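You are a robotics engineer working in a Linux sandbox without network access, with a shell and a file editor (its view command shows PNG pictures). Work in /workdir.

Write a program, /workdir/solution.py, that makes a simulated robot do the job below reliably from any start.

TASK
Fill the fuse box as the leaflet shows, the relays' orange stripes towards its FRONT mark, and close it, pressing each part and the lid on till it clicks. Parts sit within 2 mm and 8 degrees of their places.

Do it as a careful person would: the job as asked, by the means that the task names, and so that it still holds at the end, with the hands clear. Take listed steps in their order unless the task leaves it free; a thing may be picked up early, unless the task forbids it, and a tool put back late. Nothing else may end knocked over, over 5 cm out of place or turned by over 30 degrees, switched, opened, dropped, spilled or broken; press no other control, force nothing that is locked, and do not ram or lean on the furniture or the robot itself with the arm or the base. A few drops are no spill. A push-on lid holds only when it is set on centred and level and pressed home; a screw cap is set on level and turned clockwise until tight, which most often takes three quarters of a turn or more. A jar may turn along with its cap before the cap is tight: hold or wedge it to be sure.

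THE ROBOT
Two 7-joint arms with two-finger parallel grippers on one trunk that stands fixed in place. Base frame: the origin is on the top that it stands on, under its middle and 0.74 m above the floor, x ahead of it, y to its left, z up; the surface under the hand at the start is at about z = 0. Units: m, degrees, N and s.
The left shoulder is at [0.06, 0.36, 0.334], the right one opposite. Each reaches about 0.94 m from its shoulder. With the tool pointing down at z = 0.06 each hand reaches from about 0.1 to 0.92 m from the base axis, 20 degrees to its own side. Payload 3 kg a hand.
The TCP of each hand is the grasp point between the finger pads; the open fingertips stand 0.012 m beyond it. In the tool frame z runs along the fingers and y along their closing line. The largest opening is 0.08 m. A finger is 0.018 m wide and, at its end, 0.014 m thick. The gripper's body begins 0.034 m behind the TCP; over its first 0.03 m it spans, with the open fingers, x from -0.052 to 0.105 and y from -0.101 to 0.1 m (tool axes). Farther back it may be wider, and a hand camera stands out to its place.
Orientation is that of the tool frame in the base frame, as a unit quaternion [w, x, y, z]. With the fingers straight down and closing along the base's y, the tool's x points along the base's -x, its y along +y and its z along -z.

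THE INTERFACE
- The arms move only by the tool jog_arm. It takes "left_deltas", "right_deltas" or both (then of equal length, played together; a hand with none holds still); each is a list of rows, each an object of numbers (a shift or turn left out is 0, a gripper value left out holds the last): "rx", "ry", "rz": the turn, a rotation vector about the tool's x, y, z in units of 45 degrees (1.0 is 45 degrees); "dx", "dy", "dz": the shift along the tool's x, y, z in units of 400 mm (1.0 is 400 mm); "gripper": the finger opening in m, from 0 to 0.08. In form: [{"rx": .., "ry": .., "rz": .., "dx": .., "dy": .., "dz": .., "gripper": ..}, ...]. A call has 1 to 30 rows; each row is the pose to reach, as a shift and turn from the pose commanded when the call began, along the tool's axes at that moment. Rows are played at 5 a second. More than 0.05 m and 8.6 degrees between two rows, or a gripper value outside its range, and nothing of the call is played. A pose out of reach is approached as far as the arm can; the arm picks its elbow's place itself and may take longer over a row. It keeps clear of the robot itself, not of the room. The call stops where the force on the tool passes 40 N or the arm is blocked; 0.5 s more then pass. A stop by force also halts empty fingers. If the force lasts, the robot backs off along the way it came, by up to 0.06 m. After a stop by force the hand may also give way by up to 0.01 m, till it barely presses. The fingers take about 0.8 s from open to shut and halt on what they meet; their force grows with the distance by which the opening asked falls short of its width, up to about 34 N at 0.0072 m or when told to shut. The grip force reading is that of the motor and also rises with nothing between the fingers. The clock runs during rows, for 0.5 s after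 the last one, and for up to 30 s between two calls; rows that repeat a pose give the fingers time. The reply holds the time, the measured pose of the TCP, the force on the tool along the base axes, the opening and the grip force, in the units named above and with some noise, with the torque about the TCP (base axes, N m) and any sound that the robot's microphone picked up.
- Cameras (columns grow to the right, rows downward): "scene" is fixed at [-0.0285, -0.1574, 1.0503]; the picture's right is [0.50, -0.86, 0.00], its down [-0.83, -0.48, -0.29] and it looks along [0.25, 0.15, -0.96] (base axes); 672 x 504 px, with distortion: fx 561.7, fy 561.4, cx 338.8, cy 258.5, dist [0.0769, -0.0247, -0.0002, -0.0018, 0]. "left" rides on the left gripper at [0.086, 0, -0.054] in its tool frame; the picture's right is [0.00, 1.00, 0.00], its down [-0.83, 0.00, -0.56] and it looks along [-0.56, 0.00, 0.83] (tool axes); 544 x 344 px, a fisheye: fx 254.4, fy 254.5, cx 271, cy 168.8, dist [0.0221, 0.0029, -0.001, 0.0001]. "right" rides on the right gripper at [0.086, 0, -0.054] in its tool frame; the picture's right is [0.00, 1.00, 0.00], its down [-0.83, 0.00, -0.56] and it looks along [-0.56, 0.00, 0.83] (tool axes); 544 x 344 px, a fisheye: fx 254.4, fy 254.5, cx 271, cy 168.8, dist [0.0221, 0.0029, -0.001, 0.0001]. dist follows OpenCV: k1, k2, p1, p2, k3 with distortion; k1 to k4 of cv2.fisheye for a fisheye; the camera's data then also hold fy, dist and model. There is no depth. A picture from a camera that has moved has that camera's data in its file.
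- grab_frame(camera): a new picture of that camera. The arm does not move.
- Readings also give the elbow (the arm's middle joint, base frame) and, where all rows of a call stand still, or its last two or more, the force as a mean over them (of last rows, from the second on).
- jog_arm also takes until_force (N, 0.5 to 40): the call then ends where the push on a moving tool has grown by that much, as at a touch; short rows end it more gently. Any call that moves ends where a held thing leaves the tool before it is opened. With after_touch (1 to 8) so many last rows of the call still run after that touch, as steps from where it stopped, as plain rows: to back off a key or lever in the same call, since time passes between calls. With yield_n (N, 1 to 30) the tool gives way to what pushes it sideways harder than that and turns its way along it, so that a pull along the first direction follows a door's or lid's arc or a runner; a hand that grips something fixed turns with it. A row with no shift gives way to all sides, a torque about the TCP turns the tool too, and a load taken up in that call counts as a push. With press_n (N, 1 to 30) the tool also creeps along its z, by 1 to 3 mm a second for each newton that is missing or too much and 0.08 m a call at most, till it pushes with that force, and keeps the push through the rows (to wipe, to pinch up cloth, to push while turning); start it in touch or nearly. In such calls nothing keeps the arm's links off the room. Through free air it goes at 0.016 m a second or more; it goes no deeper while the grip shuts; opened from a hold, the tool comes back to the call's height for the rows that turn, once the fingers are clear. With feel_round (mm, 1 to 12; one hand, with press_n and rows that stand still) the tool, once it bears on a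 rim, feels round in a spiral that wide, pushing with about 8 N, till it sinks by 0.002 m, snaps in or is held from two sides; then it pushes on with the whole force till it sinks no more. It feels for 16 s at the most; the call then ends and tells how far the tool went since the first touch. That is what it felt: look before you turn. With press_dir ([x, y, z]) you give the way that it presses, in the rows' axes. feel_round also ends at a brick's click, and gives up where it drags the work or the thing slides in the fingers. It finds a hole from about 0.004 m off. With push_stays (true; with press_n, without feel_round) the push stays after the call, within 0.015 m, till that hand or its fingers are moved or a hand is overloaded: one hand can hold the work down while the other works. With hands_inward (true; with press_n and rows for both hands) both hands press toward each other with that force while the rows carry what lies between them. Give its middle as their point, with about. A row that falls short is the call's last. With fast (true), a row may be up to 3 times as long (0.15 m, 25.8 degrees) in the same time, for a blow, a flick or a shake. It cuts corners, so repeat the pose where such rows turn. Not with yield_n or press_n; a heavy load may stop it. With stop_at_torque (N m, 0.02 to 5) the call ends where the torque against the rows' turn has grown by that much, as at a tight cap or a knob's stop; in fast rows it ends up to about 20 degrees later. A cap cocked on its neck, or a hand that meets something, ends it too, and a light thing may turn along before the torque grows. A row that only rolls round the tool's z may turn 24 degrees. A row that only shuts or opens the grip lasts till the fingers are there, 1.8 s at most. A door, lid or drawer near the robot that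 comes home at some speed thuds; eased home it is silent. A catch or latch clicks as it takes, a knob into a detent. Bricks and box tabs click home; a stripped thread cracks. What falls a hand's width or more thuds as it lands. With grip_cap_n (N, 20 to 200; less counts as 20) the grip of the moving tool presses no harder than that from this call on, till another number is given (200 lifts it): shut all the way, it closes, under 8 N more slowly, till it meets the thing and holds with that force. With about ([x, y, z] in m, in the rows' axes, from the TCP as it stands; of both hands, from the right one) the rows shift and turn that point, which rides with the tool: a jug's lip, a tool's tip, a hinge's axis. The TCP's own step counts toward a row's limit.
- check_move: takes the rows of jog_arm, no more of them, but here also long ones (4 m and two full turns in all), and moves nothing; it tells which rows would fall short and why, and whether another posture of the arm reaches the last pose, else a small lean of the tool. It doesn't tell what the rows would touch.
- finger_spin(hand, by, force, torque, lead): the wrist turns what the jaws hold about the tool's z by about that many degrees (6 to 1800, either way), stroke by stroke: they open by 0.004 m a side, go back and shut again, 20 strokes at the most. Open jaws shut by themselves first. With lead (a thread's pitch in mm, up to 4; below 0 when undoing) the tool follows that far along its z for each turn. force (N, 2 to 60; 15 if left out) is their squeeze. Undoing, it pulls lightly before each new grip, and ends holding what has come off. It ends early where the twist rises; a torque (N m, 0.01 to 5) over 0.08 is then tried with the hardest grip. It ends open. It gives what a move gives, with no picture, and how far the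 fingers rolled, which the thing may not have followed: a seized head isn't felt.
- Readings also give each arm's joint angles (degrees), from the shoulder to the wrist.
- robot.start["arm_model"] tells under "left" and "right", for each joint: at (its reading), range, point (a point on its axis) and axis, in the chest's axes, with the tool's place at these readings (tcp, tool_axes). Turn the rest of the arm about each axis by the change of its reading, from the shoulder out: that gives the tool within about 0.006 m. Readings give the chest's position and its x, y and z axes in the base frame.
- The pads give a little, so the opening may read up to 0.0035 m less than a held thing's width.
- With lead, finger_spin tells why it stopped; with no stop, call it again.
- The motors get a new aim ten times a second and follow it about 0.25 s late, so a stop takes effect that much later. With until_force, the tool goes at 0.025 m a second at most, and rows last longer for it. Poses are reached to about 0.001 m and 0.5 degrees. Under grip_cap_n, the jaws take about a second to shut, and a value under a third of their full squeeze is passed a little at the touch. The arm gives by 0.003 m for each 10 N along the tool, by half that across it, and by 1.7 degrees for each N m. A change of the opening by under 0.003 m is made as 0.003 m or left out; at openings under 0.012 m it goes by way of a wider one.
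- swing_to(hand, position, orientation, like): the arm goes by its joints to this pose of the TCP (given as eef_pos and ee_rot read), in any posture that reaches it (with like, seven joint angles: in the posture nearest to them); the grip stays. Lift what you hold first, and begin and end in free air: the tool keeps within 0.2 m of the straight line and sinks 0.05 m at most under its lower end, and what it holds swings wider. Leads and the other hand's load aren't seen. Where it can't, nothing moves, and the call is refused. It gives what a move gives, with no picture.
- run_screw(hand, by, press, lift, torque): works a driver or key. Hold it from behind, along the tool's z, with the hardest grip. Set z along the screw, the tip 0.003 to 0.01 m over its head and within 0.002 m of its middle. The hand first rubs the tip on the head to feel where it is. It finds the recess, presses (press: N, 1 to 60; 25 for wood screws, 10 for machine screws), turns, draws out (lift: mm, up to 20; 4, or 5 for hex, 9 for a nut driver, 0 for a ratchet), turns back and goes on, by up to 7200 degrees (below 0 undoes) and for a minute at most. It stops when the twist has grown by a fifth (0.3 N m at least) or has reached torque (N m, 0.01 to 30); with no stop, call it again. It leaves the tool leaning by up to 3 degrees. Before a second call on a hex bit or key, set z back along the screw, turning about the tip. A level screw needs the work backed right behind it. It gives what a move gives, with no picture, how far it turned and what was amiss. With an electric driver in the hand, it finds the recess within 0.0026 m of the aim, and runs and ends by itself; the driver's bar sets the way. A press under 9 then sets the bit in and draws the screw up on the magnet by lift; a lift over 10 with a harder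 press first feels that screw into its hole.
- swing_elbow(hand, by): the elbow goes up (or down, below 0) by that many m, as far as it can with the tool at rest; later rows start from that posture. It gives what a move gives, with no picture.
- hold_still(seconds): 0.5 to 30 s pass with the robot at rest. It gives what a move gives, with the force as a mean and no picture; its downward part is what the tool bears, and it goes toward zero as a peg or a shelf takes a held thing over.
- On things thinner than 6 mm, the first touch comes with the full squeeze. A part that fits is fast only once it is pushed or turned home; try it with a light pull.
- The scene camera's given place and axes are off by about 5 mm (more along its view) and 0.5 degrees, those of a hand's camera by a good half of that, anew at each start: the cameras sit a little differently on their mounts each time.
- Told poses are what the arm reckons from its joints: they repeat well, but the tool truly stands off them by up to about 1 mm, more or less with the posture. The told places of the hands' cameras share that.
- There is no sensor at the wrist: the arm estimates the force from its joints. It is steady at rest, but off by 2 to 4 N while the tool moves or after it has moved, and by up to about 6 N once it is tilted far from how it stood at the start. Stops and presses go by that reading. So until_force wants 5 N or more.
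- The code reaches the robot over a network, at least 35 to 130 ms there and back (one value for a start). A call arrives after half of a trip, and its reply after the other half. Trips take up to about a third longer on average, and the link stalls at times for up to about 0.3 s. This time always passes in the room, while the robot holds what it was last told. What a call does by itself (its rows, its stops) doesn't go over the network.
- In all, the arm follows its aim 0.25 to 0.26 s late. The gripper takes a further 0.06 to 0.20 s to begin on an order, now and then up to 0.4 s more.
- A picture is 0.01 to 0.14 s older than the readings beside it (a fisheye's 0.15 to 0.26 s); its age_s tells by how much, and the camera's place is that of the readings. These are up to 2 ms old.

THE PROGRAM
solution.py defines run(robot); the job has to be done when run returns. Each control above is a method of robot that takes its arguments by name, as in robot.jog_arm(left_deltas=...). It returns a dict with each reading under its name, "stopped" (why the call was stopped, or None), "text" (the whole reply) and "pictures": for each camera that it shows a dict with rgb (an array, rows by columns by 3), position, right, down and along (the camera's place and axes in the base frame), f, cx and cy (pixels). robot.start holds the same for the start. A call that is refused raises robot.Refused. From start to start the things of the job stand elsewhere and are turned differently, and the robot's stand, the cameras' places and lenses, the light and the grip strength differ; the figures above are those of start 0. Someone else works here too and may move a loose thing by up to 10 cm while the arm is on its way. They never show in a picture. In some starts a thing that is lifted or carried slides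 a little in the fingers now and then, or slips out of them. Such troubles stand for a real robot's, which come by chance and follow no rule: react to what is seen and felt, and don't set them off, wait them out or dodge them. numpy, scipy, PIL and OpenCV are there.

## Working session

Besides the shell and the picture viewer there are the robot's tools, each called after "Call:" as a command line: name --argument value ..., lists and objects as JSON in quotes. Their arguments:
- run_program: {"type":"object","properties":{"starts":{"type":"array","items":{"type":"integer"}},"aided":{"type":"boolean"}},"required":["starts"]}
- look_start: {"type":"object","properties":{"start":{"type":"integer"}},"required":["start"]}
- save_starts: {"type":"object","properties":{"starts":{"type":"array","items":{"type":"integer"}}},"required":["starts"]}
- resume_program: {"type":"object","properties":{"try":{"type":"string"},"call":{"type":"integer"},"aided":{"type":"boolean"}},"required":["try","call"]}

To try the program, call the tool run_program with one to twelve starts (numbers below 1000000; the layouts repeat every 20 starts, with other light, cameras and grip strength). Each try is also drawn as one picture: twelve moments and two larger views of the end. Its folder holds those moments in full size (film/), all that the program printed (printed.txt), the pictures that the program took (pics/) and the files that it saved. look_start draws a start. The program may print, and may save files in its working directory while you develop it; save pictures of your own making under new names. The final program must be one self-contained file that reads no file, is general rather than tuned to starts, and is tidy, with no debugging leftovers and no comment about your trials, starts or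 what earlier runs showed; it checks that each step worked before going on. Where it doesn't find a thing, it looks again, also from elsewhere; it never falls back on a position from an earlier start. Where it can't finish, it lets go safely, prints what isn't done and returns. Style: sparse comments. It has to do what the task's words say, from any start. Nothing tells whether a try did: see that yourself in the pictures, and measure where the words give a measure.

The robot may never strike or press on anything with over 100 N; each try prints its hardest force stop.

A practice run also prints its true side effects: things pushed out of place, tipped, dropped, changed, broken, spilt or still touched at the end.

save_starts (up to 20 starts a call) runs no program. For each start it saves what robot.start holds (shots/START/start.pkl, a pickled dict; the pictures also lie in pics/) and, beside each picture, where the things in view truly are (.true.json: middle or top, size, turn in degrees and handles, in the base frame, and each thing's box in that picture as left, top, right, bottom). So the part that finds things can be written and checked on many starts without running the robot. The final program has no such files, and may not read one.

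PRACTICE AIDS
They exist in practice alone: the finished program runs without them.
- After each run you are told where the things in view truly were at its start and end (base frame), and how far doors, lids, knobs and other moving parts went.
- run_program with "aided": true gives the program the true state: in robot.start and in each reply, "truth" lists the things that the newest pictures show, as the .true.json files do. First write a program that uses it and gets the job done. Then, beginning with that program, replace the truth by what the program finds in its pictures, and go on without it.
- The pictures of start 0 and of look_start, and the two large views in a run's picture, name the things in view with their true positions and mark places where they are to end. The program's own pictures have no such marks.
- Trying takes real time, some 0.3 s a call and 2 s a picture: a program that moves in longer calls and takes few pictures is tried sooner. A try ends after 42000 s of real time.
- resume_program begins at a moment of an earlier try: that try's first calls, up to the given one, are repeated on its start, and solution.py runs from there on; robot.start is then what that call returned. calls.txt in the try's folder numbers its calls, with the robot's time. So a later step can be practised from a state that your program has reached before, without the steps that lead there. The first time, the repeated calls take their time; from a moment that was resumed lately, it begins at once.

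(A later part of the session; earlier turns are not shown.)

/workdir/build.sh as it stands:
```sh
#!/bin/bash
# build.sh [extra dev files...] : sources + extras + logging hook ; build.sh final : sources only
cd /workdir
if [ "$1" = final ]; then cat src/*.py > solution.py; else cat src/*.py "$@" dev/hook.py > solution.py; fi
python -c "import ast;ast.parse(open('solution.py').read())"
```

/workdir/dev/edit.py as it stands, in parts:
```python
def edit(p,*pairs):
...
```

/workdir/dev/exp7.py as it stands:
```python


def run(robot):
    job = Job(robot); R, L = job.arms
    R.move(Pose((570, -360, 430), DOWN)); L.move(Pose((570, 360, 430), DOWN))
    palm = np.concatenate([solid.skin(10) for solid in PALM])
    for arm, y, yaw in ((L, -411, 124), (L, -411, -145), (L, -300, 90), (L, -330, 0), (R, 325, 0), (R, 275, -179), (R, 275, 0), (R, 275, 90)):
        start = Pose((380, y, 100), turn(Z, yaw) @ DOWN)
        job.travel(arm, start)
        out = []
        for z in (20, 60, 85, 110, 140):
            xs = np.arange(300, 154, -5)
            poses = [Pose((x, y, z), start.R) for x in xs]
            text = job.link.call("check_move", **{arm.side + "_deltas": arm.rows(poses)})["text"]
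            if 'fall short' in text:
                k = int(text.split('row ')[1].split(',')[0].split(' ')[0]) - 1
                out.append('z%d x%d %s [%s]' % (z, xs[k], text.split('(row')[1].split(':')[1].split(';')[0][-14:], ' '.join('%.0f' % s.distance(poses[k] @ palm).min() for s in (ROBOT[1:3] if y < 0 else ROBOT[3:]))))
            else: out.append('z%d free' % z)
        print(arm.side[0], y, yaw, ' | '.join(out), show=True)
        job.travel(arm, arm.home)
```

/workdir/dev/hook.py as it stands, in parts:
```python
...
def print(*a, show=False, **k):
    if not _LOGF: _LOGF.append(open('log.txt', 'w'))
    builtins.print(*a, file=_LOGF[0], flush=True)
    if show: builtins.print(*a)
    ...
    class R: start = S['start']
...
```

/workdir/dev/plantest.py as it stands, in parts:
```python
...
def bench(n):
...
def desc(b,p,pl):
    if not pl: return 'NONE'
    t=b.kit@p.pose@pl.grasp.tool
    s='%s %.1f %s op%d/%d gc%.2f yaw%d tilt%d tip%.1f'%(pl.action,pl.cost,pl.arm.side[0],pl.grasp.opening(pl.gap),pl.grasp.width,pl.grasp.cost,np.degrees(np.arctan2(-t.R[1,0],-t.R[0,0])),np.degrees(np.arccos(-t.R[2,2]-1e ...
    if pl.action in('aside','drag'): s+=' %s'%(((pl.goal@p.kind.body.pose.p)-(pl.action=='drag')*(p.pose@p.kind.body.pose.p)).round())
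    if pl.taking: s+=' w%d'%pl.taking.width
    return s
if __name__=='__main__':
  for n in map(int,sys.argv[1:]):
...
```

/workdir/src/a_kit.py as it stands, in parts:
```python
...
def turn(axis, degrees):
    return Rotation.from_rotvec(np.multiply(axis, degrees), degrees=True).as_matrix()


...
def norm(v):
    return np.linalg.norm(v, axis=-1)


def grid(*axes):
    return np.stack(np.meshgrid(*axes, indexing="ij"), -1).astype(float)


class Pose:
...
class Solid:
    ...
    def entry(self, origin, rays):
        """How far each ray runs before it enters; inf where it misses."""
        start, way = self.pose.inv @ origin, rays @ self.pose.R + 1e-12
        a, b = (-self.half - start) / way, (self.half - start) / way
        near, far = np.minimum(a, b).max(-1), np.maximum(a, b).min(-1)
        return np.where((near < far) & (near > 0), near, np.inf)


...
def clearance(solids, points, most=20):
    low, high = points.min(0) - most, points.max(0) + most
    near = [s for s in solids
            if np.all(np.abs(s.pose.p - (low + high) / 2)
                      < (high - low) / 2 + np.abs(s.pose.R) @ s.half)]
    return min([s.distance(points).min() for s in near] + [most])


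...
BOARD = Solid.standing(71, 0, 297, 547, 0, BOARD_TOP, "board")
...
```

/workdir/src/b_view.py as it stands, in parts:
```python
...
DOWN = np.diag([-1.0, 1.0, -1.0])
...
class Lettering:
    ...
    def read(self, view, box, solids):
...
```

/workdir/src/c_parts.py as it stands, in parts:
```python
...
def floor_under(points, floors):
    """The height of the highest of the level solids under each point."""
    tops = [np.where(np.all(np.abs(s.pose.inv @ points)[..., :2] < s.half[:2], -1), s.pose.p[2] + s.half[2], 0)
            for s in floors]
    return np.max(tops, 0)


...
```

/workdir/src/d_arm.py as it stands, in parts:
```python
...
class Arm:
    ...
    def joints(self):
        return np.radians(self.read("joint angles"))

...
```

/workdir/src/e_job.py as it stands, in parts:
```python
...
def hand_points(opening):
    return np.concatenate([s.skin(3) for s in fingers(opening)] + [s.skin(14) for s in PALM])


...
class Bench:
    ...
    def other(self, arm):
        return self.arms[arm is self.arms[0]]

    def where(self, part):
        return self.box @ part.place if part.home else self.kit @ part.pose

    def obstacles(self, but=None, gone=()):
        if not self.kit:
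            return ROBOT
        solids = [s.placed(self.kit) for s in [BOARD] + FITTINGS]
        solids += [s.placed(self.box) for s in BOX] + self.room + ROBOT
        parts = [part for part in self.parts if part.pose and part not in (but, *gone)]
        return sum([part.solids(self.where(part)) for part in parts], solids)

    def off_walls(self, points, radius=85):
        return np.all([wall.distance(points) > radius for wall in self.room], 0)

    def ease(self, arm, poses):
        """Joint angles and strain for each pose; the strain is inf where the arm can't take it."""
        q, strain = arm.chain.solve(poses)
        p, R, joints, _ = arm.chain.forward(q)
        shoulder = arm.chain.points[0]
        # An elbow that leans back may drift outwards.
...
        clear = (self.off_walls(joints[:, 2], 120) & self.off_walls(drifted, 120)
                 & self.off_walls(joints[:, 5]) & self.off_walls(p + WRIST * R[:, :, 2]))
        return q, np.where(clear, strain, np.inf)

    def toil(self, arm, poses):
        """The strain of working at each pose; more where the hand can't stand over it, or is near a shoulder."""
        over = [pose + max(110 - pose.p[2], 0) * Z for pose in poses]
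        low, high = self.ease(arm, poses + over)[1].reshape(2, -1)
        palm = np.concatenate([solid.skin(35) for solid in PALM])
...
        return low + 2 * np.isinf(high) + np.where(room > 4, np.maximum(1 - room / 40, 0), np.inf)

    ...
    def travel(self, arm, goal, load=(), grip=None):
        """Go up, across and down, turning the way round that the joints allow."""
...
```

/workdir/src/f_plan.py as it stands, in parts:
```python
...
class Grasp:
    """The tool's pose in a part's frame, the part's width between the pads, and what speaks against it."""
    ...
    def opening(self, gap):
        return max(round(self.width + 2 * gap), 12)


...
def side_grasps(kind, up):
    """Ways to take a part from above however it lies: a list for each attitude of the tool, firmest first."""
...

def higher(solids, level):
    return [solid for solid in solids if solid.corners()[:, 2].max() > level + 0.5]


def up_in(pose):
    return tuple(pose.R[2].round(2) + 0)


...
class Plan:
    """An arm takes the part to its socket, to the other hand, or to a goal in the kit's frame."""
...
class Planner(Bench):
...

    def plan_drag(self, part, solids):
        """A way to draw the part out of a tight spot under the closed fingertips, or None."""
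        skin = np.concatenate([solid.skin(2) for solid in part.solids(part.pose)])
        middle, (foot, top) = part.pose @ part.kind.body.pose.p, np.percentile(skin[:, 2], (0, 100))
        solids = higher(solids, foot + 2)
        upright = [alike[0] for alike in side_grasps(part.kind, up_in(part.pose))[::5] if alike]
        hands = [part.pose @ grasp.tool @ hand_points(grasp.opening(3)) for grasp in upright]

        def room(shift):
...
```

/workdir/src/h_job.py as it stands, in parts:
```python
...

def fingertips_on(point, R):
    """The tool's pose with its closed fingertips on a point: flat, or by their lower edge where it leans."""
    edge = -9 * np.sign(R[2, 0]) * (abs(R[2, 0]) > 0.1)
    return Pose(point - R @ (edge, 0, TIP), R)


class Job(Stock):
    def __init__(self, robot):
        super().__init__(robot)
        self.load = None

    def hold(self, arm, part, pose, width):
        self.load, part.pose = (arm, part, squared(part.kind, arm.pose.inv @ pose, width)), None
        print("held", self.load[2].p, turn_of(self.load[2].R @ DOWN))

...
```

```bash
cd /workdir && python - <<'E'
s=open('dev/exp7.py').read()
s=s.replace("start = Pose((380, y, 100)","start = Pose((290, y, 100)").replace("np.arange(300, 154, -5)","np.arange(280, 134, -5)")
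s=s.replace("        job.travel(arm, start)\n","        try: job.travel(arm, start)\n        except Setback as e: print(arm.side, y, yaw, e, show=True); continue\n")
s=s.replace("    palm =","    R.home = R.aim; L.home = L.aim\n    palm =")
open('dev/exp7.py','w').write(s)
E
./build.sh dev/exp7.py
```

```text
(no output)
```

Call:
run_program --starts '[339]' --aided true

```text
start 339: the program ran to its end; ended at 138 s after 93 calls; force stops 1, the hardest at 40 N; side effects: none; picture: runs/041_start339/film.png
truly, at the start (base frame, m): black cube relay middle [0.297, 0.125, 0.031], turned -90.0 degrees; grey cube relay middle [0.367, 0.125, 0.031], turned -90.0 degrees; black cube relay middle [0.227, 0.125, 0.031], turned -90.0 degrees; blue micro relay middle [0.367, 0.058, 0.031], turned -90.0 degrees; white micro relay middle [0.227, 0.058, 0.031], turned -90.0 degrees; blue micro relay middle [0.297, 0.058, 0.031], turned -90.0 degrees; green cartridge fuse middle [0.432, -0.292, 0.023], turned -90.0 degrees; pink cartridge fuse middle [0.382, -0.27, 0.023], turned -90.0 degrees; yellow cartridge fuse middle [0.432, -0.338, 0.023], turned -90.0 degrees; blue cartridge fuse middle [0.382, -0.36, 0.023], turned -90.0 degrees; red cartridge fuse middle [0.382, -0.315, 0.023], turned -90.0 degrees; red blade fuse middle [0.302, -0.298, 0.023], turned -90.0 degrees; blue blade fuse middle [0.25, -0.344, 0.015], turned 150.0 degrees; orange blade fuse middle [0.302, -0.37, 0.023], turned -90.0 degrees; yellow blade fuse middle [0.227, -0.262, 0.023], turned -90.0 degrees; red blade fuse middle [0.23, -0.418, 0.003], turned 115.0 degrees
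truly, at the end (base frame, m): black cube relay middle [0.297, 0.125, 0.031], turned -90.0 degrees; grey cube relay middle [0.367, 0.125, 0.031], turned -90.0 degrees; black cube relay middle [0.227, 0.125, 0.031], turned -90.0 degrees; blue micro relay middle [0.367, 0.058, 0.031], turned -90.0 degrees; white micro relay middle [0.227, 0.058, 0.031], turned -90.0 degrees; blue micro relay middle [0.297, 0.058, 0.031], turned -90.0 degrees; green cartridge fuse middle [0.432, -0.292, 0.023], turned -90.0 degrees; pink cartridge fuse middle [0.382, -0.27, 0.023], turned -90.0 degrees; yellow cartridge fuse middle [0.432, -0.338, 0.023], turned -90.0 degrees; blue cartridge fuse middle [0.382, -0.36, 0.023], turned -90.0 degrees; red cartridge fuse middle [0.382, -0.315, 0.023], turned -90.0 degrees; red blade fuse middle [0.302, -0.298, 0.023], turned -90.0 degrees; blue blade fuse middle [0.25, -0.344, 0.015], turned 150.0 degrees; orange blade fuse middle [0.302, -0.37, 0.023], turned -90.0 degrees; yellow blade fuse middle [0.227, -0.262, 0.023], turned -90.0 degrees; red blade fuse middle [0.23, -0.418, 0.003], turned 115.0 degrees
l -411 124 z20 x265  the other arm [29 66] | z60 x240  the other arm [11 20] | z85 x255  the other arm [22 18] | z110 x265  the other arm [29 28] | z140 x270  the other arm [33 33]
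l -411 -145 z20 x265  the other arm [20 75] | z60 x240  the other arm [-5 28] | z85 x255  the other arm [10 35] | z110 x265  the other arm [20 45] | z140 x270  the other arm [25 50]
left -300 90 the left hand was stopped on its way
l -330 0 z20 x265 e robot's body [-2 65] | z60 x265  the other arm [-2 31] | z85 x265 e robot's body [-2 24] | z110 x230  the other arm [-37 -11] | z140 x230  the other arm [-37 -11]
r 325 0 z20 x265 e robot's body [-2 65] | z60 x265 e robot's body [-2 31] | z85 x260 e robot's body [-7 19] | z110 x230  the other arm [-37 -11] | z140 x230  the other arm [-37 -11]
r 275 -179 z20 x190 e robot's body [-7 60] | z60 x185 e robot's body [-11 20] | z85 x185 e robot's body [-11 -4] | z110 x175 e robot's body [-20 -14] | z140 x175  the other arm [-20 -14]
r 275 0 z20 x240 e robot's body [-10 60] | z60 x240 e robot's body [-10 20] | z85 x235 e robot's body [-14 -5] | z110 x180 e robot's body [-46 -30] | z140 x165 e robot's body [-48 -60]
r 275 90 z20 x235 e robot's body [-11 60] | z60 x235 e robot's body [-11 20] | z85 x235 e robot's body [-11 -1] | z110 x230 e robot's body [-15 -6] | z140 x185  the other arm [-44 -51]
real 78 cpu 1 views 0
```

```bash
cd /workdir && cat > dev/e1.py <<'E'
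exec(open('dev/edit.py').read())
s=open('src/h_job.py').read(); i=s.index('def fingertips_on'); k=s.index('class Job(')
tips=s[i:k]
edit('src/h_job.py', (tips, ''))
edit('src/f_plan.py',
 ('def higher(solids, level):', tips + 'def higher(solids, level):'),
 (('    def plan_drag(self, part, solids):', None),
 '''    def drag_shifts(self, part, solids):
        """Free straight ways along its floor that leave the part easier to take, the best first."""
        skin = np.concatenate([solid.skin(2) for solid in part.solids(part.pose)])
        middle = part.pose @ part.kind.body.pose.p
        shifts = [0 * X] + [length * turn(Z, angle) @ X for angle in range(0, 360, 15) for length in (10, 16, 24, 34, 50)]

        def room(shift):
            return clearance(solids, self.kit @ (skin + shift), 17)

        def access(grasp):
            tools = [self.kit @ (part.pose @ grasp.tool + shift) for shift in shifts]
            toil = np.min([self.toil(arm, tools) for arm in self.arms], 0)
            return [clearance(solids, tool @ hand_points(grasp.opening(3)), 5) for tool in tools] - 4 * toil.clip(0, 3)

        upright = [alike[0] for alike in side_grasps(part.kind, up_in(part.pose))[::5] if alike]
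        worth, ranked = list(map(room, shifts)) + np.max([access(grasp) for grasp in upright] or [0], 0), []
        for shift, gain in zip(shifts, worth - worth[0]):
            if gain > 2 and floor_under(middle + 1.5 * shift, [BOARD]) == floor_under(middle, [BOARD]):
                leeway = min(room(shift * share) for share in np.arange(3, norm(shift), 2) / norm(shift))
                if leeway > min(room(0) - 0.1, 1):
                    ranked.append((gain + 4 * min(leeway, 2.5) - norm(shift) / 6, shift))
        return [shift for _, shift in sorted(ranked, key=lambda entry: -entry[0])]

    def plan_drag(self, part, solids):
        """A way to draw the part out of a tight spot under the closed fingertips, or None."""
        pose = self.kit @ part.pose
        heights = (pose @ part.kind.corners)[:, 2]
        top, solids = np.r_[(pose @ part.kind.body.pose.p)[:2], heights.max()], higher(solids, heights.min() + 2)
        tools = [fingertips_on(top, self.kit.R @ turn(Z, yaw) @ DOWN @ turn(Y, lean))
                 for lean in (0, 20, -20) for yaw in range(0, 360, 15)]
        strain = np.array([self.toil(arm, tools) for arm in self.arms]) + np.repeat((0, 1, 1), 24)
        ways = [(self.arms[strain[:, i].argmin()], tools[i]) for i in np.argsort(strain.min(0))
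                if strain[:, i].min() < min(strain.min() + 0.95, 3)]
        offsets = sorted(grid(*[range(-8, 9, 2)] * 2, [0]).reshape(-1, 3), key=norm)[:49]
        for margin, shift, offset, (arm, tool) in product((1.5, 0.7), self.drag_shifts(part, solids)[:8], offsets, ways):
            path = [tool + self.kit.R @ (offset + shift * share) for share in np.linspace(0, 1, 5)]
            if (all(clearance(solids, spot @ hand_points(0), 3) > margin for spot in path)
                    and self.toil(arm, path).max() < 3):
                return Plan("drag", 0, arm, Grasp(pose.inv @ path[0], 0), 0, part.pose + shift)
'''))
edit('src/e_job.py',
 ('''        clear = (self.off_walls(joints[:, 2], 120)''', '''        past_other = norm((joints[:, 5] - self.other(arm).chain.points[0])[:, :2]) > 192
        clear = (past_other & self.off_walls(joints[:, 2], 120)'''),
 ('np.where(room > 4, np.maximum', 'np.where(room > 0, np.maximum'))
E
python dev/e1.py && ./build.sh && (python dev/plantest.py 2 18 0 > /tmp/a & python dev/plantest.py 19 16 8 12 > /tmp/b; wait); cat /tmp/a /tmp/b
```

```text
2 red blade fu drag 0.0 l op12/0 gc0.00 yaw-149 tilt0 tip17.0 [ 21. -12.   0.] 25s
2 black cube r aside 3.0 r op36/28 gc0.53 yaw-179 tilt30 tip26.5 [175. 210.  36.] 8s
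2 pink cartrid pass 2.2 l op22/14 gc0.54 yaw-93 tilt0 tip19.0 w14 4s
2 red blade fu fit 3.0 l op13/5 gc0.98 yaw0 tilt30 tip25.5 0s
2 orange blade fit 3.5 r op27/19 gc1.33 yaw90 tilt30 tip25.5 1s
2 red blade fu aside 5.9 l op27/19 gc0.72 yaw133 tilt0 tip12.8 [175. 160.  15.] 11s
2 red blade fu pass 4.1 l op27/19 gc1.27 yaw43 tilt0 tip12.8 w5 1s
2 r0.9 r0.9 l1.2 r1.6 r2.4 r1.0 r1.0 r1.4 l1.1 l1.1 r2.4 l2.2 l1.5 l2.2 l2.2 r1.6
18 yellow blade drag 0.0 l op12/0 gc0.00 yaw-105 tilt0 tip17.0 [23. -6.  0.] 44s
18 yellow blade drag 0.0 l op12/0 gc0.00 yaw-75 tilt0 tip17.0 [ -0. -34.   0.] 14s
18 yellow blade aside 5.7 l op24/19 gc0.84 yaw-74 tilt0 tip12.8 [175. 235.  14.] 14s
18 orange blade pass 2.3 l op13/5 gc0.62 yaw-59 tilt0 tip7.0 w5 10s
18 yellow blade pass 3.6 l op27/19 gc1.27 yaw45 tilt0 tip12.8 w5 1s
18 r0.9 r0.9 r0.9 r0.9 r1.1 r0.9 r1.0 r1.0 r1.0 l1.0 l1.0 r1.0 r1.0 l1.2 r1.0 l1.0 l1.0 r0.8
0 blue blade f drag 0.0 l op12/0 gc0.00 yaw0 tilt0 tip17.0 [15.  4.  0.] 57s
0 green cartri aside 3.1 l op22/14 gc0.50 yaw-71 tilt0 tip19.0 [175. 160.  18.] 39s
0 green cartri pass 1.9 l op22/14 gc0.43 yaw-131 tilt0 tip15.5 w12 2s
0 red cartridg pass 2.2 r op22/14 gc0.56 yaw-153 tilt0 tip19.0 w12 3s
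0 blue blade f pass 4.4 l op27/19 gc1.27 yaw-46 tilt0 tip12.8 w5 1s
0 r0.9 r0.9 r0.9 r0.9 r1.0 l1.0 l1.0 l1.0 l1.0 l1.5 l1.3 l1.1 l1.0 l1.3 l1.0 l1.0 r0.8
19 FAIL no way to take the red blade fuse
19 blue blade f drag 0.0 l op12/0 gc0.00 yaw179 tilt0 tip17.0 [14. -8.  0.] 10s
19 blue blade f aside 6.4 l op27/19 gc0.73 yaw-31 tilt0 tip12.8 [200. 235.  14.] 8s
19 blue blade f pass 3.8 r op27/19 gc1.27 yaw-1 tilt0 tip12.8 w5 1s
19 r0.9 l0.9 r1.1 l0.9 l1.3 l0.9 l1.0 l1.0 l1.0 l1.0 l1.1 l1.0 l1.0 l1.0 l1.2 l1.0 l1.6 l0.8
16 green blade  drag 0.0 l op12/0 gc0.00 yaw-89 tilt0 tip17.0 [9. 5. 0.] 54s
16 green blade  drag 0.0 l op12/0 gc0.00 yaw-74 tilt0 tip17.0 [ 29. -17.   0.] 15s
16 blue blade f drag 0.0 l op12/0 gc0.00 yaw-89 tilt0 tip17.0 [23.  6.  0.] 70s
16 blue blade f aside 5.9 l op27/19 gc1.02 yaw-16 tilt0 tip12.8 [175. 160.  14.] 11s
16 blue micro r aside 3.4 l op44/36 gc0.75 yaw-100 tilt0 tip15.5 [175. 235.  19.] 32s
16 blue micro r pass 1.7 r op30/22 gc0.36 yaw-130 tilt0 tip15.5 w22 2s
16 red blade fu pass 3.6 l op27/19 gc1.27 yaw-178 tilt0 tip12.8 w5 1s
16 green blade  aside 5.3 l op27/19 gc0.72 yaw133 tilt0 tip12.8 [175. 235.  14.] 10s
16 green blade  pass 3.6 r op27/19 gc1.27 yaw43 tilt0 tip12.8 w5 1s
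16 blue blade f pass 3.6 r op27/19 gc1.27 yaw43 tilt0 tip12.8 w5 1s
16 r0.9 r0.9 r1.2 r0.9 r0.9 r1.0 r1.0 l1.0 l1.0 l1.0 r1.1 r1.2 l1.2 l1.0 l1.0 l0.8
8 FAIL no way to take the blue blade fuse
8 r0.9 r0.9 r0.9 r0.9 r1.0 l1.0 r1.0 l1.0 l1.0 l1.0 l1.0 l1.7 l1.3 l1.1 l1.0 l1.3 l1.0 l1.0 l0.8
12 blue blade f aside 5.8 l op22/19 gc0.80 yaw-104 tilt0 tip12.8 [175. 185.  14.] 8s
12 blue blade f pass 3.6 l op27/19 gc1.27 yaw45 tilt0 tip12.8 w5 1s
12 yellow blade aside 7.1 l op27/19 gc1.65 yaw-110 tilt15 tip12.8 [175. 235.  14.] 11s
12 yellow blade pass 3.6 r op27/19 gc1.27 yaw39 tilt0 tip12.8 w5 1s
12 blue blade f aside 5.9 l op27/19 gc1.02 yaw-89 tilt0 tip12.8 [175. 160.  14.] 8s
12 blue blade f pass 3.6 r op27/19 gc1.27 yaw60 tilt0 tip12.8 w5 1s
12 r0.9 r0.9 r0.9 r0.9 r0.9 l0.9 r1.0 l1.0 l1.0 l1.0 l1.0 l1.2 l1.0 l1.0 l1.0 l1.0 r0.8
```

```bash
cd /workdir && cat > dev/x.py <<'E'
exec(open('dev/plantest.py').read().split("if __name__")[0])
src=open('src/f_plan.py').read(); src=src[src.index('    def plan_drag'):].replace("        offsets = sorted","        print(top,strain.min(1),[(a.side[0],int(np.degrees(np.arctan2(-t.R[1,0],-t.R[0,0]))),round(t.R[2,0],1)) for a,t in ways]);print(np.round(self.drag_shifts(part, solids)[:8])[...,:2].tolist())\n        offsets = sorted")
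import textwrap; exec(textwrap.dedent(src)); Job.plan_drag=plan_drag
for n in (19,8):
    b=bench(n)
    for p in b.parts:
        if p.pose.R[2,2]<0.9 and (n==8 or p.colour=='red'):
            print(n,p.name,p.pose.p,p.pose.R[:,2])
            t=time.time(); pl=b.plan_drag(p,b.obstacles(but=p)); print(desc(b,p,pl),time.time()-t)
E
python dev/x.py | sed 's/np.float64//g'
```

```text
19 red blade fuse [ -30.6  -300.67    2.5 ] [-0.57  0.82  0.  ]
[ 228.41 -415.85    5.  ] [ inf 1.08] [('l', -165, (-0.3)), ('l', -150, (-0.3))]
[]
NONE 3.965005874633789
8 blue blade fuse [ -26.68 -241.28   14.5 ] [-0.99  0.15 -0.  ]
[ 235.14 -252.08   17.  ] [inf  0.] [('l', -179, (0.0)), ('l', -164, (0.0)), ('l', -149, (0.0)), ('l', -134, (0.0)), ('l', 165, (0.0)), ('l', -119, (0.0))]
[[24.0, 0.0], [34.0, 0.0], [16.0, 0.0], [50.0, 0.0]]
NONE 17.371747255325317
```

```bash
cd /workdir; wc -l src/*.py; cat src/f_plan.py
```

```text
  162 src/a_kit.py
  204 src/b_view.py
  361 src/c_parts.py
  216 src/d_arm.py
  175 src/e_job.py
  239 src/f_plan.py
  127 src/g_find.py
  374 src/h_job.py
 1858 total


# ---------------------------------------------------------------- planning grasps

PASS_BITE, RUN_UP, LEANS = 5.5, 130, (0, 15, 30)
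PAD = grid((-9, 9), [0], (-8, TIP)).reshape(-1, 3)
STAGES = grid(range(-50, 220, 25), range(-240, 240, 25), [0]).reshape(-1, 3)


class Grasp:
    """The tool's pose in a part's frame, the part's width between the pads, and what speaks against it."""

    def __init__(self, tool, width, cost=0):
        self.tool, self.width, self.cost = tool, width, cost

    def opening(self, gap):
        return max(round(self.width + 2 * gap), 12)


@cache
def top_grasps(kind, bite, lean=0):
    """Ways to take a part by its top, with the tool upright or leaning away from its camera."""
    tool = Pose((lean / 4.6 - 9, 0, bite + lean / 30), turn(Y, lean)) @ Pose((9, 0, -TIP))
    return [Grasp(Pose(R=turn(Z, yaw) @ DOWN) @ tool, width, 4 / np.sqrt(bite * min(length, 18)) + lean / 50)
            for yaws, (length, width) in (((0, 180), kind.size[:2]), ((90, -90), kind.size[1::-1]))
            for yaw in yaws if width < 40]


@cache
def side_grasps(kind, up):
    """Ways to take a part from above however it lies: a list for each attitude of the tool, firmest first."""
    up, found = np.array(up), []
    down, foot = -np.sign(up) * (np.abs(up) == np.abs(up).max()), (kind.corners @ up).min()
    for across, sign, tilt in product(np.eye(3), (1, -1), (0, 15, -15, 30, -30)):
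        if abs(up @ across) > 0.3:
            continue
        size = np.where(across * Z, kind.height, kind.size)
        ticks = [[0] if along else np.arange(0.25 - half, half, 0.5) for along, half in zip(across, kind.body.half)]
        face = kind.body.pose @ grid(*ticks).reshape(-1, 3)
        ahead = turn(across, tilt) @ down
        R, alike = np.c_[np.cross(sign * across, ahead), sign * across, ahead], []
        for offset, height in product(np.arange(-16, 16.1, 0.8), (0.8, 3.5, 7, 10, 13.5)):
            tool = Pose(offset * R[:, 0] - Z * size / 2, R)
            tool += down * ((tool @ PAD @ up).min() - foot - height)
            x, _, z = (tool.inv @ face).T
            area = np.sum((np.abs(x) < 8.5) & (z < TIP - 0.7) & (z > -8)) / 4
            cost = 4 / np.sqrt(np.clip(area, 1, 150)) + abs(tilt) / 150 + abs(offset) / 100
            if area >= max(14, len(face) / 32):
                alike.append(Grasp(tool, size @ across, cost + 0.4 * across[2] + 0.1 * (height < 2)))
        found.append(sorted(alike, key=lambda grasp: grasp.cost))
    return found


@cache
def giving_grasps(kind, up, taking):
    """Those of the side grasps that leave the top free for a second hand."""
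    taker = taking.tool @ hand_points(taking.opening(3))

    def has_room(grasp):
        hand = fingers(grasp.width) + fingers(grasp.opening(3)) + PALM
        return clearance(hand, grasp.tool.inv @ taker) > 1

    low = [[grasp for grasp in alike if (grasp.tool @ PAD)[:, 2].max() < -PASS_BITE - 1.2]
           for alike in side_grasps(kind, up)]
    return [list(filter(has_room, alike)) for alike in low if any(map(has_room, alike[::5] + alike[-1:]))]


def fingertips_on(point, R):
    """The tool's pose with its closed fingertips on a point: flat, or by their lower edge where it leans."""
    edge = -9 * np.sign(R[2, 0]) * (abs(R[2, 0]) > 0.1)
    return Pose(point - R @ (edge, 0, TIP), R)


def higher(solids, level):
    return [solid for solid in solids if solid.corners()[:, 2].max() > level + 0.5]


def up_in(pose):
    return tuple(pose.R[2].round(2) + 0)


@dataclass
class Plan:
    """An arm takes the part to its socket, to the other hand, or to a goal in the kit's frame."""
    action: str
    cost: float
    arm: Arm
    grasp: Grasp
    gap: float
    goal: Pose = None
    taking: Grasp = None
    meeting: Pose = None


def cheapest(plans, limit=np.inf):
    return min((plan for plan in plans if plan.cost < limit), key=lambda plan: plan.cost, default=None)


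class Planner(Bench):
    """Chooses who takes a part and how: straight to its socket, by way of the other hand, or aside first."""

    def finger_gap(self, pose, grasp, solids):
        """The widest gap beside the part with which the hand comes down freely; 0 where it can't."""
        tool = pose @ grasp.tool
        for gap in (4, 2.5, 1.5):
            points = hand_points(grasp.opening(gap))
            if all(clearance(solids, (tool + rise * Z) @ points) > 0.6 for rise in (0, 6)):
                return gap
        return 0

    def free_grasps(self, part, pose, attitudes, solids):
        """For each attitude of the tool and each arm: the best free grasp, its gap and its cost."""
        pose = self.kit @ pose
        for alike in filter(None, attitudes):
            strain = [self.toil(arm, [pose @ alike[0].tool])[0] for arm in self.arms]
            free = ((grasp, gap) for grasp in alike if (gap := self.finger_gap(pose, grasp, solids)))
            if min(strain) < 3 and (best := min(islice(free, 5), key=lambda f: f[0].cost + 0.5 / f[1], default=None)):
                grasp, gap = best
                yield from ((arm, grasp, gap, s + 2 * grasp.cost + 1 / gap + part.tried.count((arm, grasp)) / 2)
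                            for arm, s in zip(self.arms, strain) if s < 3)

    def socket_option(self, part, arm, grasp):
        """The strain and the part's place for the easier way round in which it fits its socket."""
        goals, solids = [self.box @ place for place in part.places], self.obstacles(but=part)
        strain = self.toil(arm, [goal @ grasp.tool for goal in goals]) + (0, 0.3)[:len(goals)]
        strain += [0 if self.finger_gap(goal, grasp, solids) > 2 else np.inf for goal in goals]
        return strain.min(), part.places[strain.argmin()]

    def fitting_grasp(self, part, arm, tool):
        """Of the top grasps that close the same way as this tool, the best for the socket, with its strain."""
        grasps = [max(top_grasps(part.kind, part.kind.bite, lean), key=lambda grasp: grasp.tool.R[:, 1] @ tool.R[:, 1])
                  for lean in LEANS]
        strain = [self.socket_option(part, arm, grasp)[0] + 2 * grasp.cost for grasp in grasps]
        return min(strain), grasps[np.argmin(strain)]

    @cache
    def meeting(self, giver, giving, taking):
        """The strain and the part's pose at which both hands hold it most easily."""
        apart = (giving.tool.R - taking.tool.R)[:, 2] * np.sign(giver.home.p[1])
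        facing = Rotation.align_vectors([-Y], [apart])[0].as_matrix()
        poses = [Pose((x, 0, z), turn(Z, yaw) @ turn(X, lean) @ turn(Y, roll) @ facing)
                 for x, z in ((380, 300), (450, 360), (self.kit.p[0] + 270, 340)) for roll in range(0, 360, 20)
                 for yaw, lean in ((0, 0), (20, 0), (-20, 0), (0, 20), (0, -20))]
        hands = (giver, giving), (self.other(giver), taking)
        strain = sum(share * self.ease(arm, [pose @ grasp.tool @ Pose(-back * Z) for pose in poses])[1]
                     for arm, grasp in hands for back, share in ((0, 1), (RUN_UP, 0.2)))
        for index in np.argsort(strain)[:20]:
            points = np.concatenate([poses[index] @ grasp.tool @ (hand_points(20) - back * Z)
                                     for _, grasp in hands for back in (0, RUN_UP)])
            if clearance(self.room + ROBOT, points) > 15:
                return strain[index], poses[index]
        return np.inf, None

    def direct_plans(self, part, pose, solids, leans):
        attitudes = [[grasp] for lean in leans for grasp in top_grasps(part.kind, part.kind.bite, lean)]
        for arm, grasp, gap, cost in self.free_grasps(part, pose, attitudes * int(pose.R[2, 2] > 0.95), solids):
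            yield Plan("fit", cost + self.socket_option(part, arm, grasp)[0], arm, grasp, gap)

    def pass_plans(self, part, pose, solids):
        for taking in top_grasps(part.kind, PASS_BITE):
            onward = cache(lambda arm: self.fitting_grasp(part, self.other(arm), taking.tool)[0])
            attitudes = giving_grasps(part.kind, up_in(pose), taking)
            for arm, grasp, gap, cost in self.free_grasps(part, pose, attitudes, solids):
                if onward(arm) < 3.5:
                    strain, meeting = self.meeting(arm, grasp, taking)
                    yield Plan("pass", cost + strain + onward(arm), arm, grasp, gap, taking=taking, meeting=meeting)

    def plan_fitting(self, part, pose, solids):
        """The best way from this pose into the socket, or None."""
        return (cheapest(self.direct_plans(part, pose, solids, LEANS[:1]), 3)
                or cheapest(self.direct_plans(part, pose, solids, LEANS), 5)
                or cheapest(self.pass_plans(part, pose, solids), 7.5))

    def free_poses(self, part, pose, solids):
        """Poses like this one, but on the freest spots of the board, each with a cost."""
        flat = laid_flat(part.kind, pose + -(pose @ part.kind.body.pose.p), [BOARD])
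        standing = higher(solids, BOARD_TOP)
        room = [clearance(standing, self.kit @ (spot + [BOARD_TOP * Z]), 40) for spot in STAGES]
        return [(Pose(STAGES[i], turn(Z, yaw)) @ flat, (40 - room[i]) / 15)
                for i in np.argsort(room)[:-25:-1] for yaw in range(0, 360, 30)]

    def plan_aside(self, part, now, later):
        """A way to lift the part to a free spot from which it can be fitted later, or None."""
        kind, plans = part.kind, []
        goals = self.free_poses(part, part.pose, later)
        grasps = self.free_grasps(part, part.pose, side_grasps(kind, up_in(part.pose)), now)
        for arm, grasp, gap, cost in sorted(grasps, key=lambda g: g[3])[:3]:
            strain = self.toil(arm, [self.kit @ goal @ grasp.tool for goal, _ in goals])
            plans += [Plan("aside", cost + s + more, arm, grasp, gap, goal)
                      for (goal, more), s in zip(goals, strain) if s < 2]
        up = up_in(goals[0][0])
        onward = top_grasps(kind, kind.bite) if up[2] > 0.9 else [
            alike[0] for taking in top_grasps(kind, PASS_BITE) for alike in giving_grasps(kind, up, taking)]
        roomy = (plan for plan in sorted(plans, key=lambda plan: plan.cost)
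                 if self.finger_gap(self.kit @ plan.goal, plan.grasp, later) > 2
                 and any(self.finger_gap(self.kit @ plan.goal, grasp, later) > 2 for grasp in onward))
        workable = (replace(plan, cost=plan.cost + following.cost) for plan in islice(roomy, 40)
                    if (following := self.plan_fitting(part, plan.goal, later)))
        return cheapest(islice(workable, 5))

    def drag_shifts(self, part, solids):
        """Free straight ways along its floor that leave the part easier to take, the best first."""
        skin = np.concatenate([solid.skin(2) for solid in part.solids(part.pose)])
        middle = part.pose @ part.kind.body.pose.p
        shifts = [0 * X] + [length * turn(Z, angle) @ X for angle in range(0, 360, 15) for length in (10, 16, 24, 34, 50)]

        def room(shift):
            return clearance(solids, self.kit @ (skin + shift), 17)

        def access(grasp):
            tools = [self.kit @ (part.pose @ grasp.tool + shift) for shift in shifts]
            toil = np.min([self.toil(arm, tools) for arm in self.arms], 0)
            return [clearance(solids, tool @ hand_points(grasp.opening(3)), 5) for tool in tools] - 4 * toil.clip(0, 3)

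        upright = [alike[0] for alike in side_grasps(part.kind, up_in(part.pose))[::5] if alike]
        worth, ranked = list(map(room, shifts)) + np.max([access(grasp) for grasp in upright] or [0], 0), []
        for shift, gain in zip(shifts, worth - worth[0]):
            if gain > 2 and floor_under(middle + 1.5 * shift, [BOARD]) == floor_under(middle, [BOARD]):
                leeway = min(room(shift * share) for share in np.arange(3, norm(shift), 2) / norm(shift))
                if leeway > min(room(0) - 0.1, 1):
                    ranked.append((gain + 4 * min(leeway, 2.5) - norm(shift) / 6, shift))
        return [shift for _, shift in sorted(ranked, key=lambda entry: -entry[0])]

    def plan_drag(self, part, solids):
        """A way to draw the part out of a tight spot under the closed fingertips, or None."""
        pose = self.kit @ part.pose
        heights = (pose @ part.kind.corners)[:, 2]
        top, solids = np.r_[(pose @ part.kind.body.pose.p)[:2], heights.max()], higher(solids, heights.min() + 2)
        tools = [fingertips_on(top, self.kit.R @ turn(Z, yaw) @ DOWN @ turn(Y, lean))
                 for lean in (0, 20, -20) for yaw in range(0, 360, 15)]
        strain = np.array([self.toil(arm, tools) for arm in self.arms]) + np.repeat((0, 1, 1), 24)
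        ways = [(self.arms[strain[:, i].argmin()], tools[i]) for i in np.argsort(strain.min(0))
                if strain[:, i].min() < min(strain.min() + 0.95, 3)]
        offsets = sorted(grid(*[range(-8, 9, 2)] * 2, [0]).reshape(-1, 3), key=norm)[:49]
        for margin, shift, offset, (arm, tool) in product((1.5, 0.7), self.drag_shifts(part, solids)[:8], offsets, ways):
            path = [tool + self.kit.R @ (offset + shift * share) for share in np.linspace(0, 1, 5)]
            if (all(clearance(solids, spot @ hand_points(0), 3) > margin for spot in path)
                    and self.toil(arm, path).max() < 3):
                return Plan("drag", 0, arm, Grasp(pose.inv @ path[0], 0), 0, part.pose + shift)
```

```bash
cd /workdir; cat src/e_job.py; cat dev/plantest.py
```

```text
# ---------------------------------------------------------------- moving about

CRUISE = 76
ROBOT = [Solid.standing(45, 0, 100, 100, 0, 900)] + [
    solid for y in (-360, 360)
    for solid in (Post.standing(60, y, 202, 202, 0, 420), Solid.standing(55, y, 160, 240, 220, 420))]


@cache
def hand_points(opening):
    return np.concatenate([s.skin(3) for s in fingers(opening)] + [s.skin(14) for s in PALM])


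def standing_off(tool):
    """The pose from which the hand comes down to a grasp."""
    return tool @ Pose(-Z * max(45, CRUISE - 4 + TIP - tool.p[2]))


class Bench:
    """Both arms at the kit: calibration, and travel that keeps clear of what stands there."""

    def __init__(self, robot):
        self.link = Link(robot)
        self.arms = [Arm(self.link, side) for side in ("right", "left")]
        self.kit = self.box = None
        self.room, self.parts, self.lettering = [], [], Lettering()

    def other(self, arm):
        return self.arms[arm is self.arms[0]]

    def where(self, part):
        return self.box @ part.place if part.home else self.kit @ part.pose

    def obstacles(self, but=None, gone=()):
        if not self.kit:
            return ROBOT
        solids = [s.placed(self.kit) for s in [BOARD] + FITTINGS]
        solids += [s.placed(self.box) for s in BOX] + self.room + ROBOT
        parts = [part for part in self.parts if part.pose and part not in (but, *gone)]
        return sum([part.solids(self.where(part)) for part in parts], solids)

    def off_walls(self, points, radius=85):
        return np.all([wall.distance(points) > radius for wall in self.room], 0)

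    def ease(self, arm, poses):
        """Joint angles and strain for each pose; the strain is inf where the arm can't take it."""
        q, strain = arm.chain.solve(poses)
        p, R, joints, _ = arm.chain.forward(q)
        shoulder = arm.chain.points[0]
        # An elbow that leans back may drift outwards.
        drifted = shoulder + np.outer(np.sin(np.maximum(-q[:, 1], 0)), 225 * Y * np.sign(shoulder[1]))
        past_other = norm((joints[:, 5] - self.other(arm).chain.points[0])[:, :2]) > 192
        clear = (past_other & self.off_walls(joints[:, 2], 120) & self.off_walls(drifted, 120)
                 & self.off_walls(joints[:, 5]) & self.off_walls(p + WRIST * R[:, :, 2]))
        return q, np.where(clear, strain, np.inf)

    def toil(self, arm, poses):
        """The strain of working at each pose; more where the hand can't stand over it, or is near a shoulder."""
        over = [pose + max(110 - pose.p[2], 0) * Z for pose in poses]
        low, high = self.ease(arm, poses + over)[1].reshape(2, -1)
        palm = np.concatenate([solid.skin(35) for solid in PALM])
        points = np.array([standing_off(pose) @ palm for pose in poses])
        room = np.min([solid.distance(points).min(1) for solid in ROBOT], 0)
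        return low + 2 * np.isinf(high) + np.where(room > 0, np.maximum(1 - room / 40, 0), np.inf)

    def upright(self, x, y, z, yaw):
        return self.kit @ Pose((x, y, z), turn(Z, yaw) @ DOWN)

    def travel(self, arm, goal, load=(), grip=None):
        """Go up, across and down, turning the way round that the joints allow."""
        hand = hand_points(round(max(arm.opening, grip or 0)))
        points = np.concatenate([hand] + [solid.skin(4) for solid in load])
        solids, shares = self.obstacles(), np.linspace(0, 1, 15)[:, None]

        def raised(pose, floor=CRUISE):
            return pose + max(0, floor - (pose @ points)[:, 2].min()) * Z

        def free_path(start, end):
            arc, R = arm.chain.forward(arm.joints + shares * (arm.chain.solve([end])[0] - arm.joints))[:2]
            line = start.p + shares * (end.p - start.p)
            # On a long straight way the hand passes near its shoulder, and the elbow leans far back.
            ways = (arc, line) if start.gap(end)[0] > 280 else (line, arc)
            for places, floor in product((*ways, line - 70 * np.sin(np.pi * shares) * X), (CRUISE - 10, CRUISE + 50)):
                path = [raised(Pose(*spot), floor) for spot in zip(places, R)][1:-1]
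                if (np.isfinite(self.ease(arm, path)[1][2:-2]).all()
                        and all(clearance(solids, pose @ points) > 4 for pose in path) and arm.reaches(path + [end])):
                    return path

        if clearance(solids, goal @ hand) < -1:
            raise Setback(f"no room for the {arm.side} hand")
        if raised(arm.aim).gap(arm.aim)[0] > 1:
            arm.move(raised(arm.aim))
        arm.raise_elbow()
        end = raised(goal)
        path = free_path(arm.aim, end)
        if not path and (goal is arm.home or arm.aim.gap(arm.home)[0] < 10):
            raise Setback(f"no free way for the {arm.side} hand")
        if not path:
            self.travel(arm, arm.home, load)
            return self.travel(arm, goal, load, grip)
        # On the way home the elbow comes to lean back, and must not do so sideways.
        while goal is arm.home and arm.aim.gap(end)[0] > 280 and len(path) > 5:
            arm.move(path[4], via=path[:4])
            arm.raise_elbow(slack=25)
            path = path[5:]
        arm.move(end, grip=grip, via=path)
        if end.gap(goal)[0] > 1:
            arm.move(goal, 22)

    def take_turn(self, arm):
        idle = self.other(arm)
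        if idle.pose.gap(idle.home)[0] > 10:
            self.travel(idle, idle.home)

    def look_from(self, arm, pose, grip=80):
        self.take_turn(arm)
        self.travel(arm, pose, grip=grip)
        return arm.look()

    def strain(self, arm, poses, opening=80):
        """How awkward each pose is for this arm; inf where it is out of reach or blocked."""
        solids, points = self.obstacles(), hand_points(opening)
        return np.array([s if np.isfinite(s) and clearance(solids, pose @ points) > 6 else np.inf
                         for s, pose in zip(self.ease(arm, poses)[1], poses)])

    def easiest(self, poses):
        """The first of the poses that an arm takes with ease, and that arm; None where there is none."""
        strain = np.array([self.strain(arm, poses) for arm in self.arms]).T
        return next(((self.arms[s.argmin()], pose) for s, pose in zip(strain, poses) if s.min() < 1), None)

    def register(self):
        """Find the box, then calibrate each hand's height and camera on it."""
        for arm in self.arms:
            arm.raise_elbow()
            arm.move(arm.home, via=[arm.aim + (400 - arm.aim.p[2]) * Z])
        scout = self.arms[0]
        for x, y in ((360, 0), (400, -140), (400, 140), (470, 0)):
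            view = self.look_from(scout, Pose((x, y, 260), turn(Y, 25) @ DOWN))
            kit, count = fit_labels(view, find_box(view))
            if count >= 8:
                break
        else:
            raise Setback("the fuse box is not in sight")
        self.kit = self.box = levelled(kit)
        self.room = [s.placed(self.kit) for s in ROOM]
        for arm in self.arms:
            arm.home += (self.kit.p[0] + 315 - arm.home.p[0]) * X
        for arm in self.arms:
            self.calibrate(arm, first=arm is scout)

    def calibrate(self, arm, first):
        away = -np.sign(arm.home.p[1])
        self.take_turn(arm)
        spots = [self.upright(0, y * away, BOX_TOP + TIP, yaw * away) for y in (21, 65) for yaw in (0, 45, 90)]
        spot = spots[np.argmin(self.strain(arm, [spot + 14 * Z for spot in spots], 0).round(1))]
        self.travel(arm, spot + 14 * Z, grip=0)
        if not arm.touch(spot + -10 * Z) or arm.pose.gap(spot)[0] > 9:
            raise Setback("the box's top is not where it was seen")
        arm.shift_bias((spot.p - arm.pose.p) * Z)
        views = []
        for yaw, z in ((0, 135), (45, 165), (90, 145), (165, 135), (-70, 150)):
            poses = [self.upright(x, y * away, z, yaw * away) for x in (0, 25) for y in (0, 40, -40)]
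            strain = self.strain(arm, poses).round(1)
            if strain.min() < 1.5:
                views.append(self.look_from(arm, poses[strain.argmin()]))
        kit, arm.mount = fit_mount(views, self.kit, CAMERA)
        arm.gains = white_balance(views, kit)
        if first:
            self.kit = self.box = kit
        for view in views:
            view.set_pose(view.tool, arm.mount)
            self.lettering.learn(view, kit)
        arm.shift_bias(self.kit.p - kit.p)
exec(open('/workdir/dev/load.py').read())
A=pickle.load(open('dev/layouts_all.pkl','rb')); A.update(pickle.load(open('dev/layouts.pkl','rb')))
_S=pickle.load(open('runs/033_start370/log.pkl','rb'))['states'][1]; A['x_start370']=(_S['kit'],[P for P,h in _S['parts']])
class R:
    Refused=Exception
def bench(n):
    r=[k for k in A if int(k.split('start')[1])%20==n][0]
    robot=R(); robot.start=pickle.load(open('shots/%d/start.pkl'%n,'rb'))
    b=Job(robot); kit,ps=A[r]; b.kit=b.box=Pose(*kit); b.room=[s.placed(b.kit) for s in ROOM]
    for p,P in zip(b.parts,ps):
        p.pose=Pose(*P)
        if p.pose.R[2,2]<0.9:
            p.pose=laid_flat(p.kind,p.pose,[BOARD])
    b.parts[-1].pose=Pose((155,0,52))
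    return b
def desc(b,p,pl):
    if not pl: return 'NONE'
    t=b.kit@p.pose@pl.grasp.tool
    s='%s %.1f %s op%d/%d gc%.2f yaw%d tilt%d tip%.1f'%(pl.action,pl.cost,pl.arm.side[0],pl.grasp.opening(pl.gap),pl.grasp.width,pl.grasp.cost,np.degrees(np.arctan2(-t.R[1,0],-t.R[0,0])),np.degrees(np.arccos(-t.R[2,2]-1e-9)),(t@np.array([[9,0,TIP],[-9,0,TIP]]))[:,2].min())
    if pl.action in('aside','drag'): s+=' %s'%(((pl.goal@p.kind.body.pose.p)-(pl.action=='drag')*(p.pose@p.kind.body.pose.p)).round())
    if pl.taking: s+=' w%d'%pl.taking.width
    return s
if __name__=='__main__':
  for n in map(int,sys.argv[1:]):
    b=bench(n); out=[]; T=[time.time()]
    def advance(p,pl):
        if pl.action!='fit' or pl.cost>2.5: print(n,p.name[:12],desc(b,p,pl),'%.0fs'%(time.time()-T[0]))
        else: out.append('%s%.1f'%(pl.arm.side[0],pl.cost))
        p.pose=pl.goal or p.place; p.home=pl.action in('fit','pass'); T[0]=time.time()
    b.advance=advance
    for step in (b.make_room,b.fit):
        for p in b.parts:
            try:
                for _ in range(4):
                    if step(p): break
                else: print(n,p.name,'LOOPS')
            except Setback as e: print(n,'FAIL',e); p.pose=p.place; p.home=True
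    print(n,' '.join(out))
```

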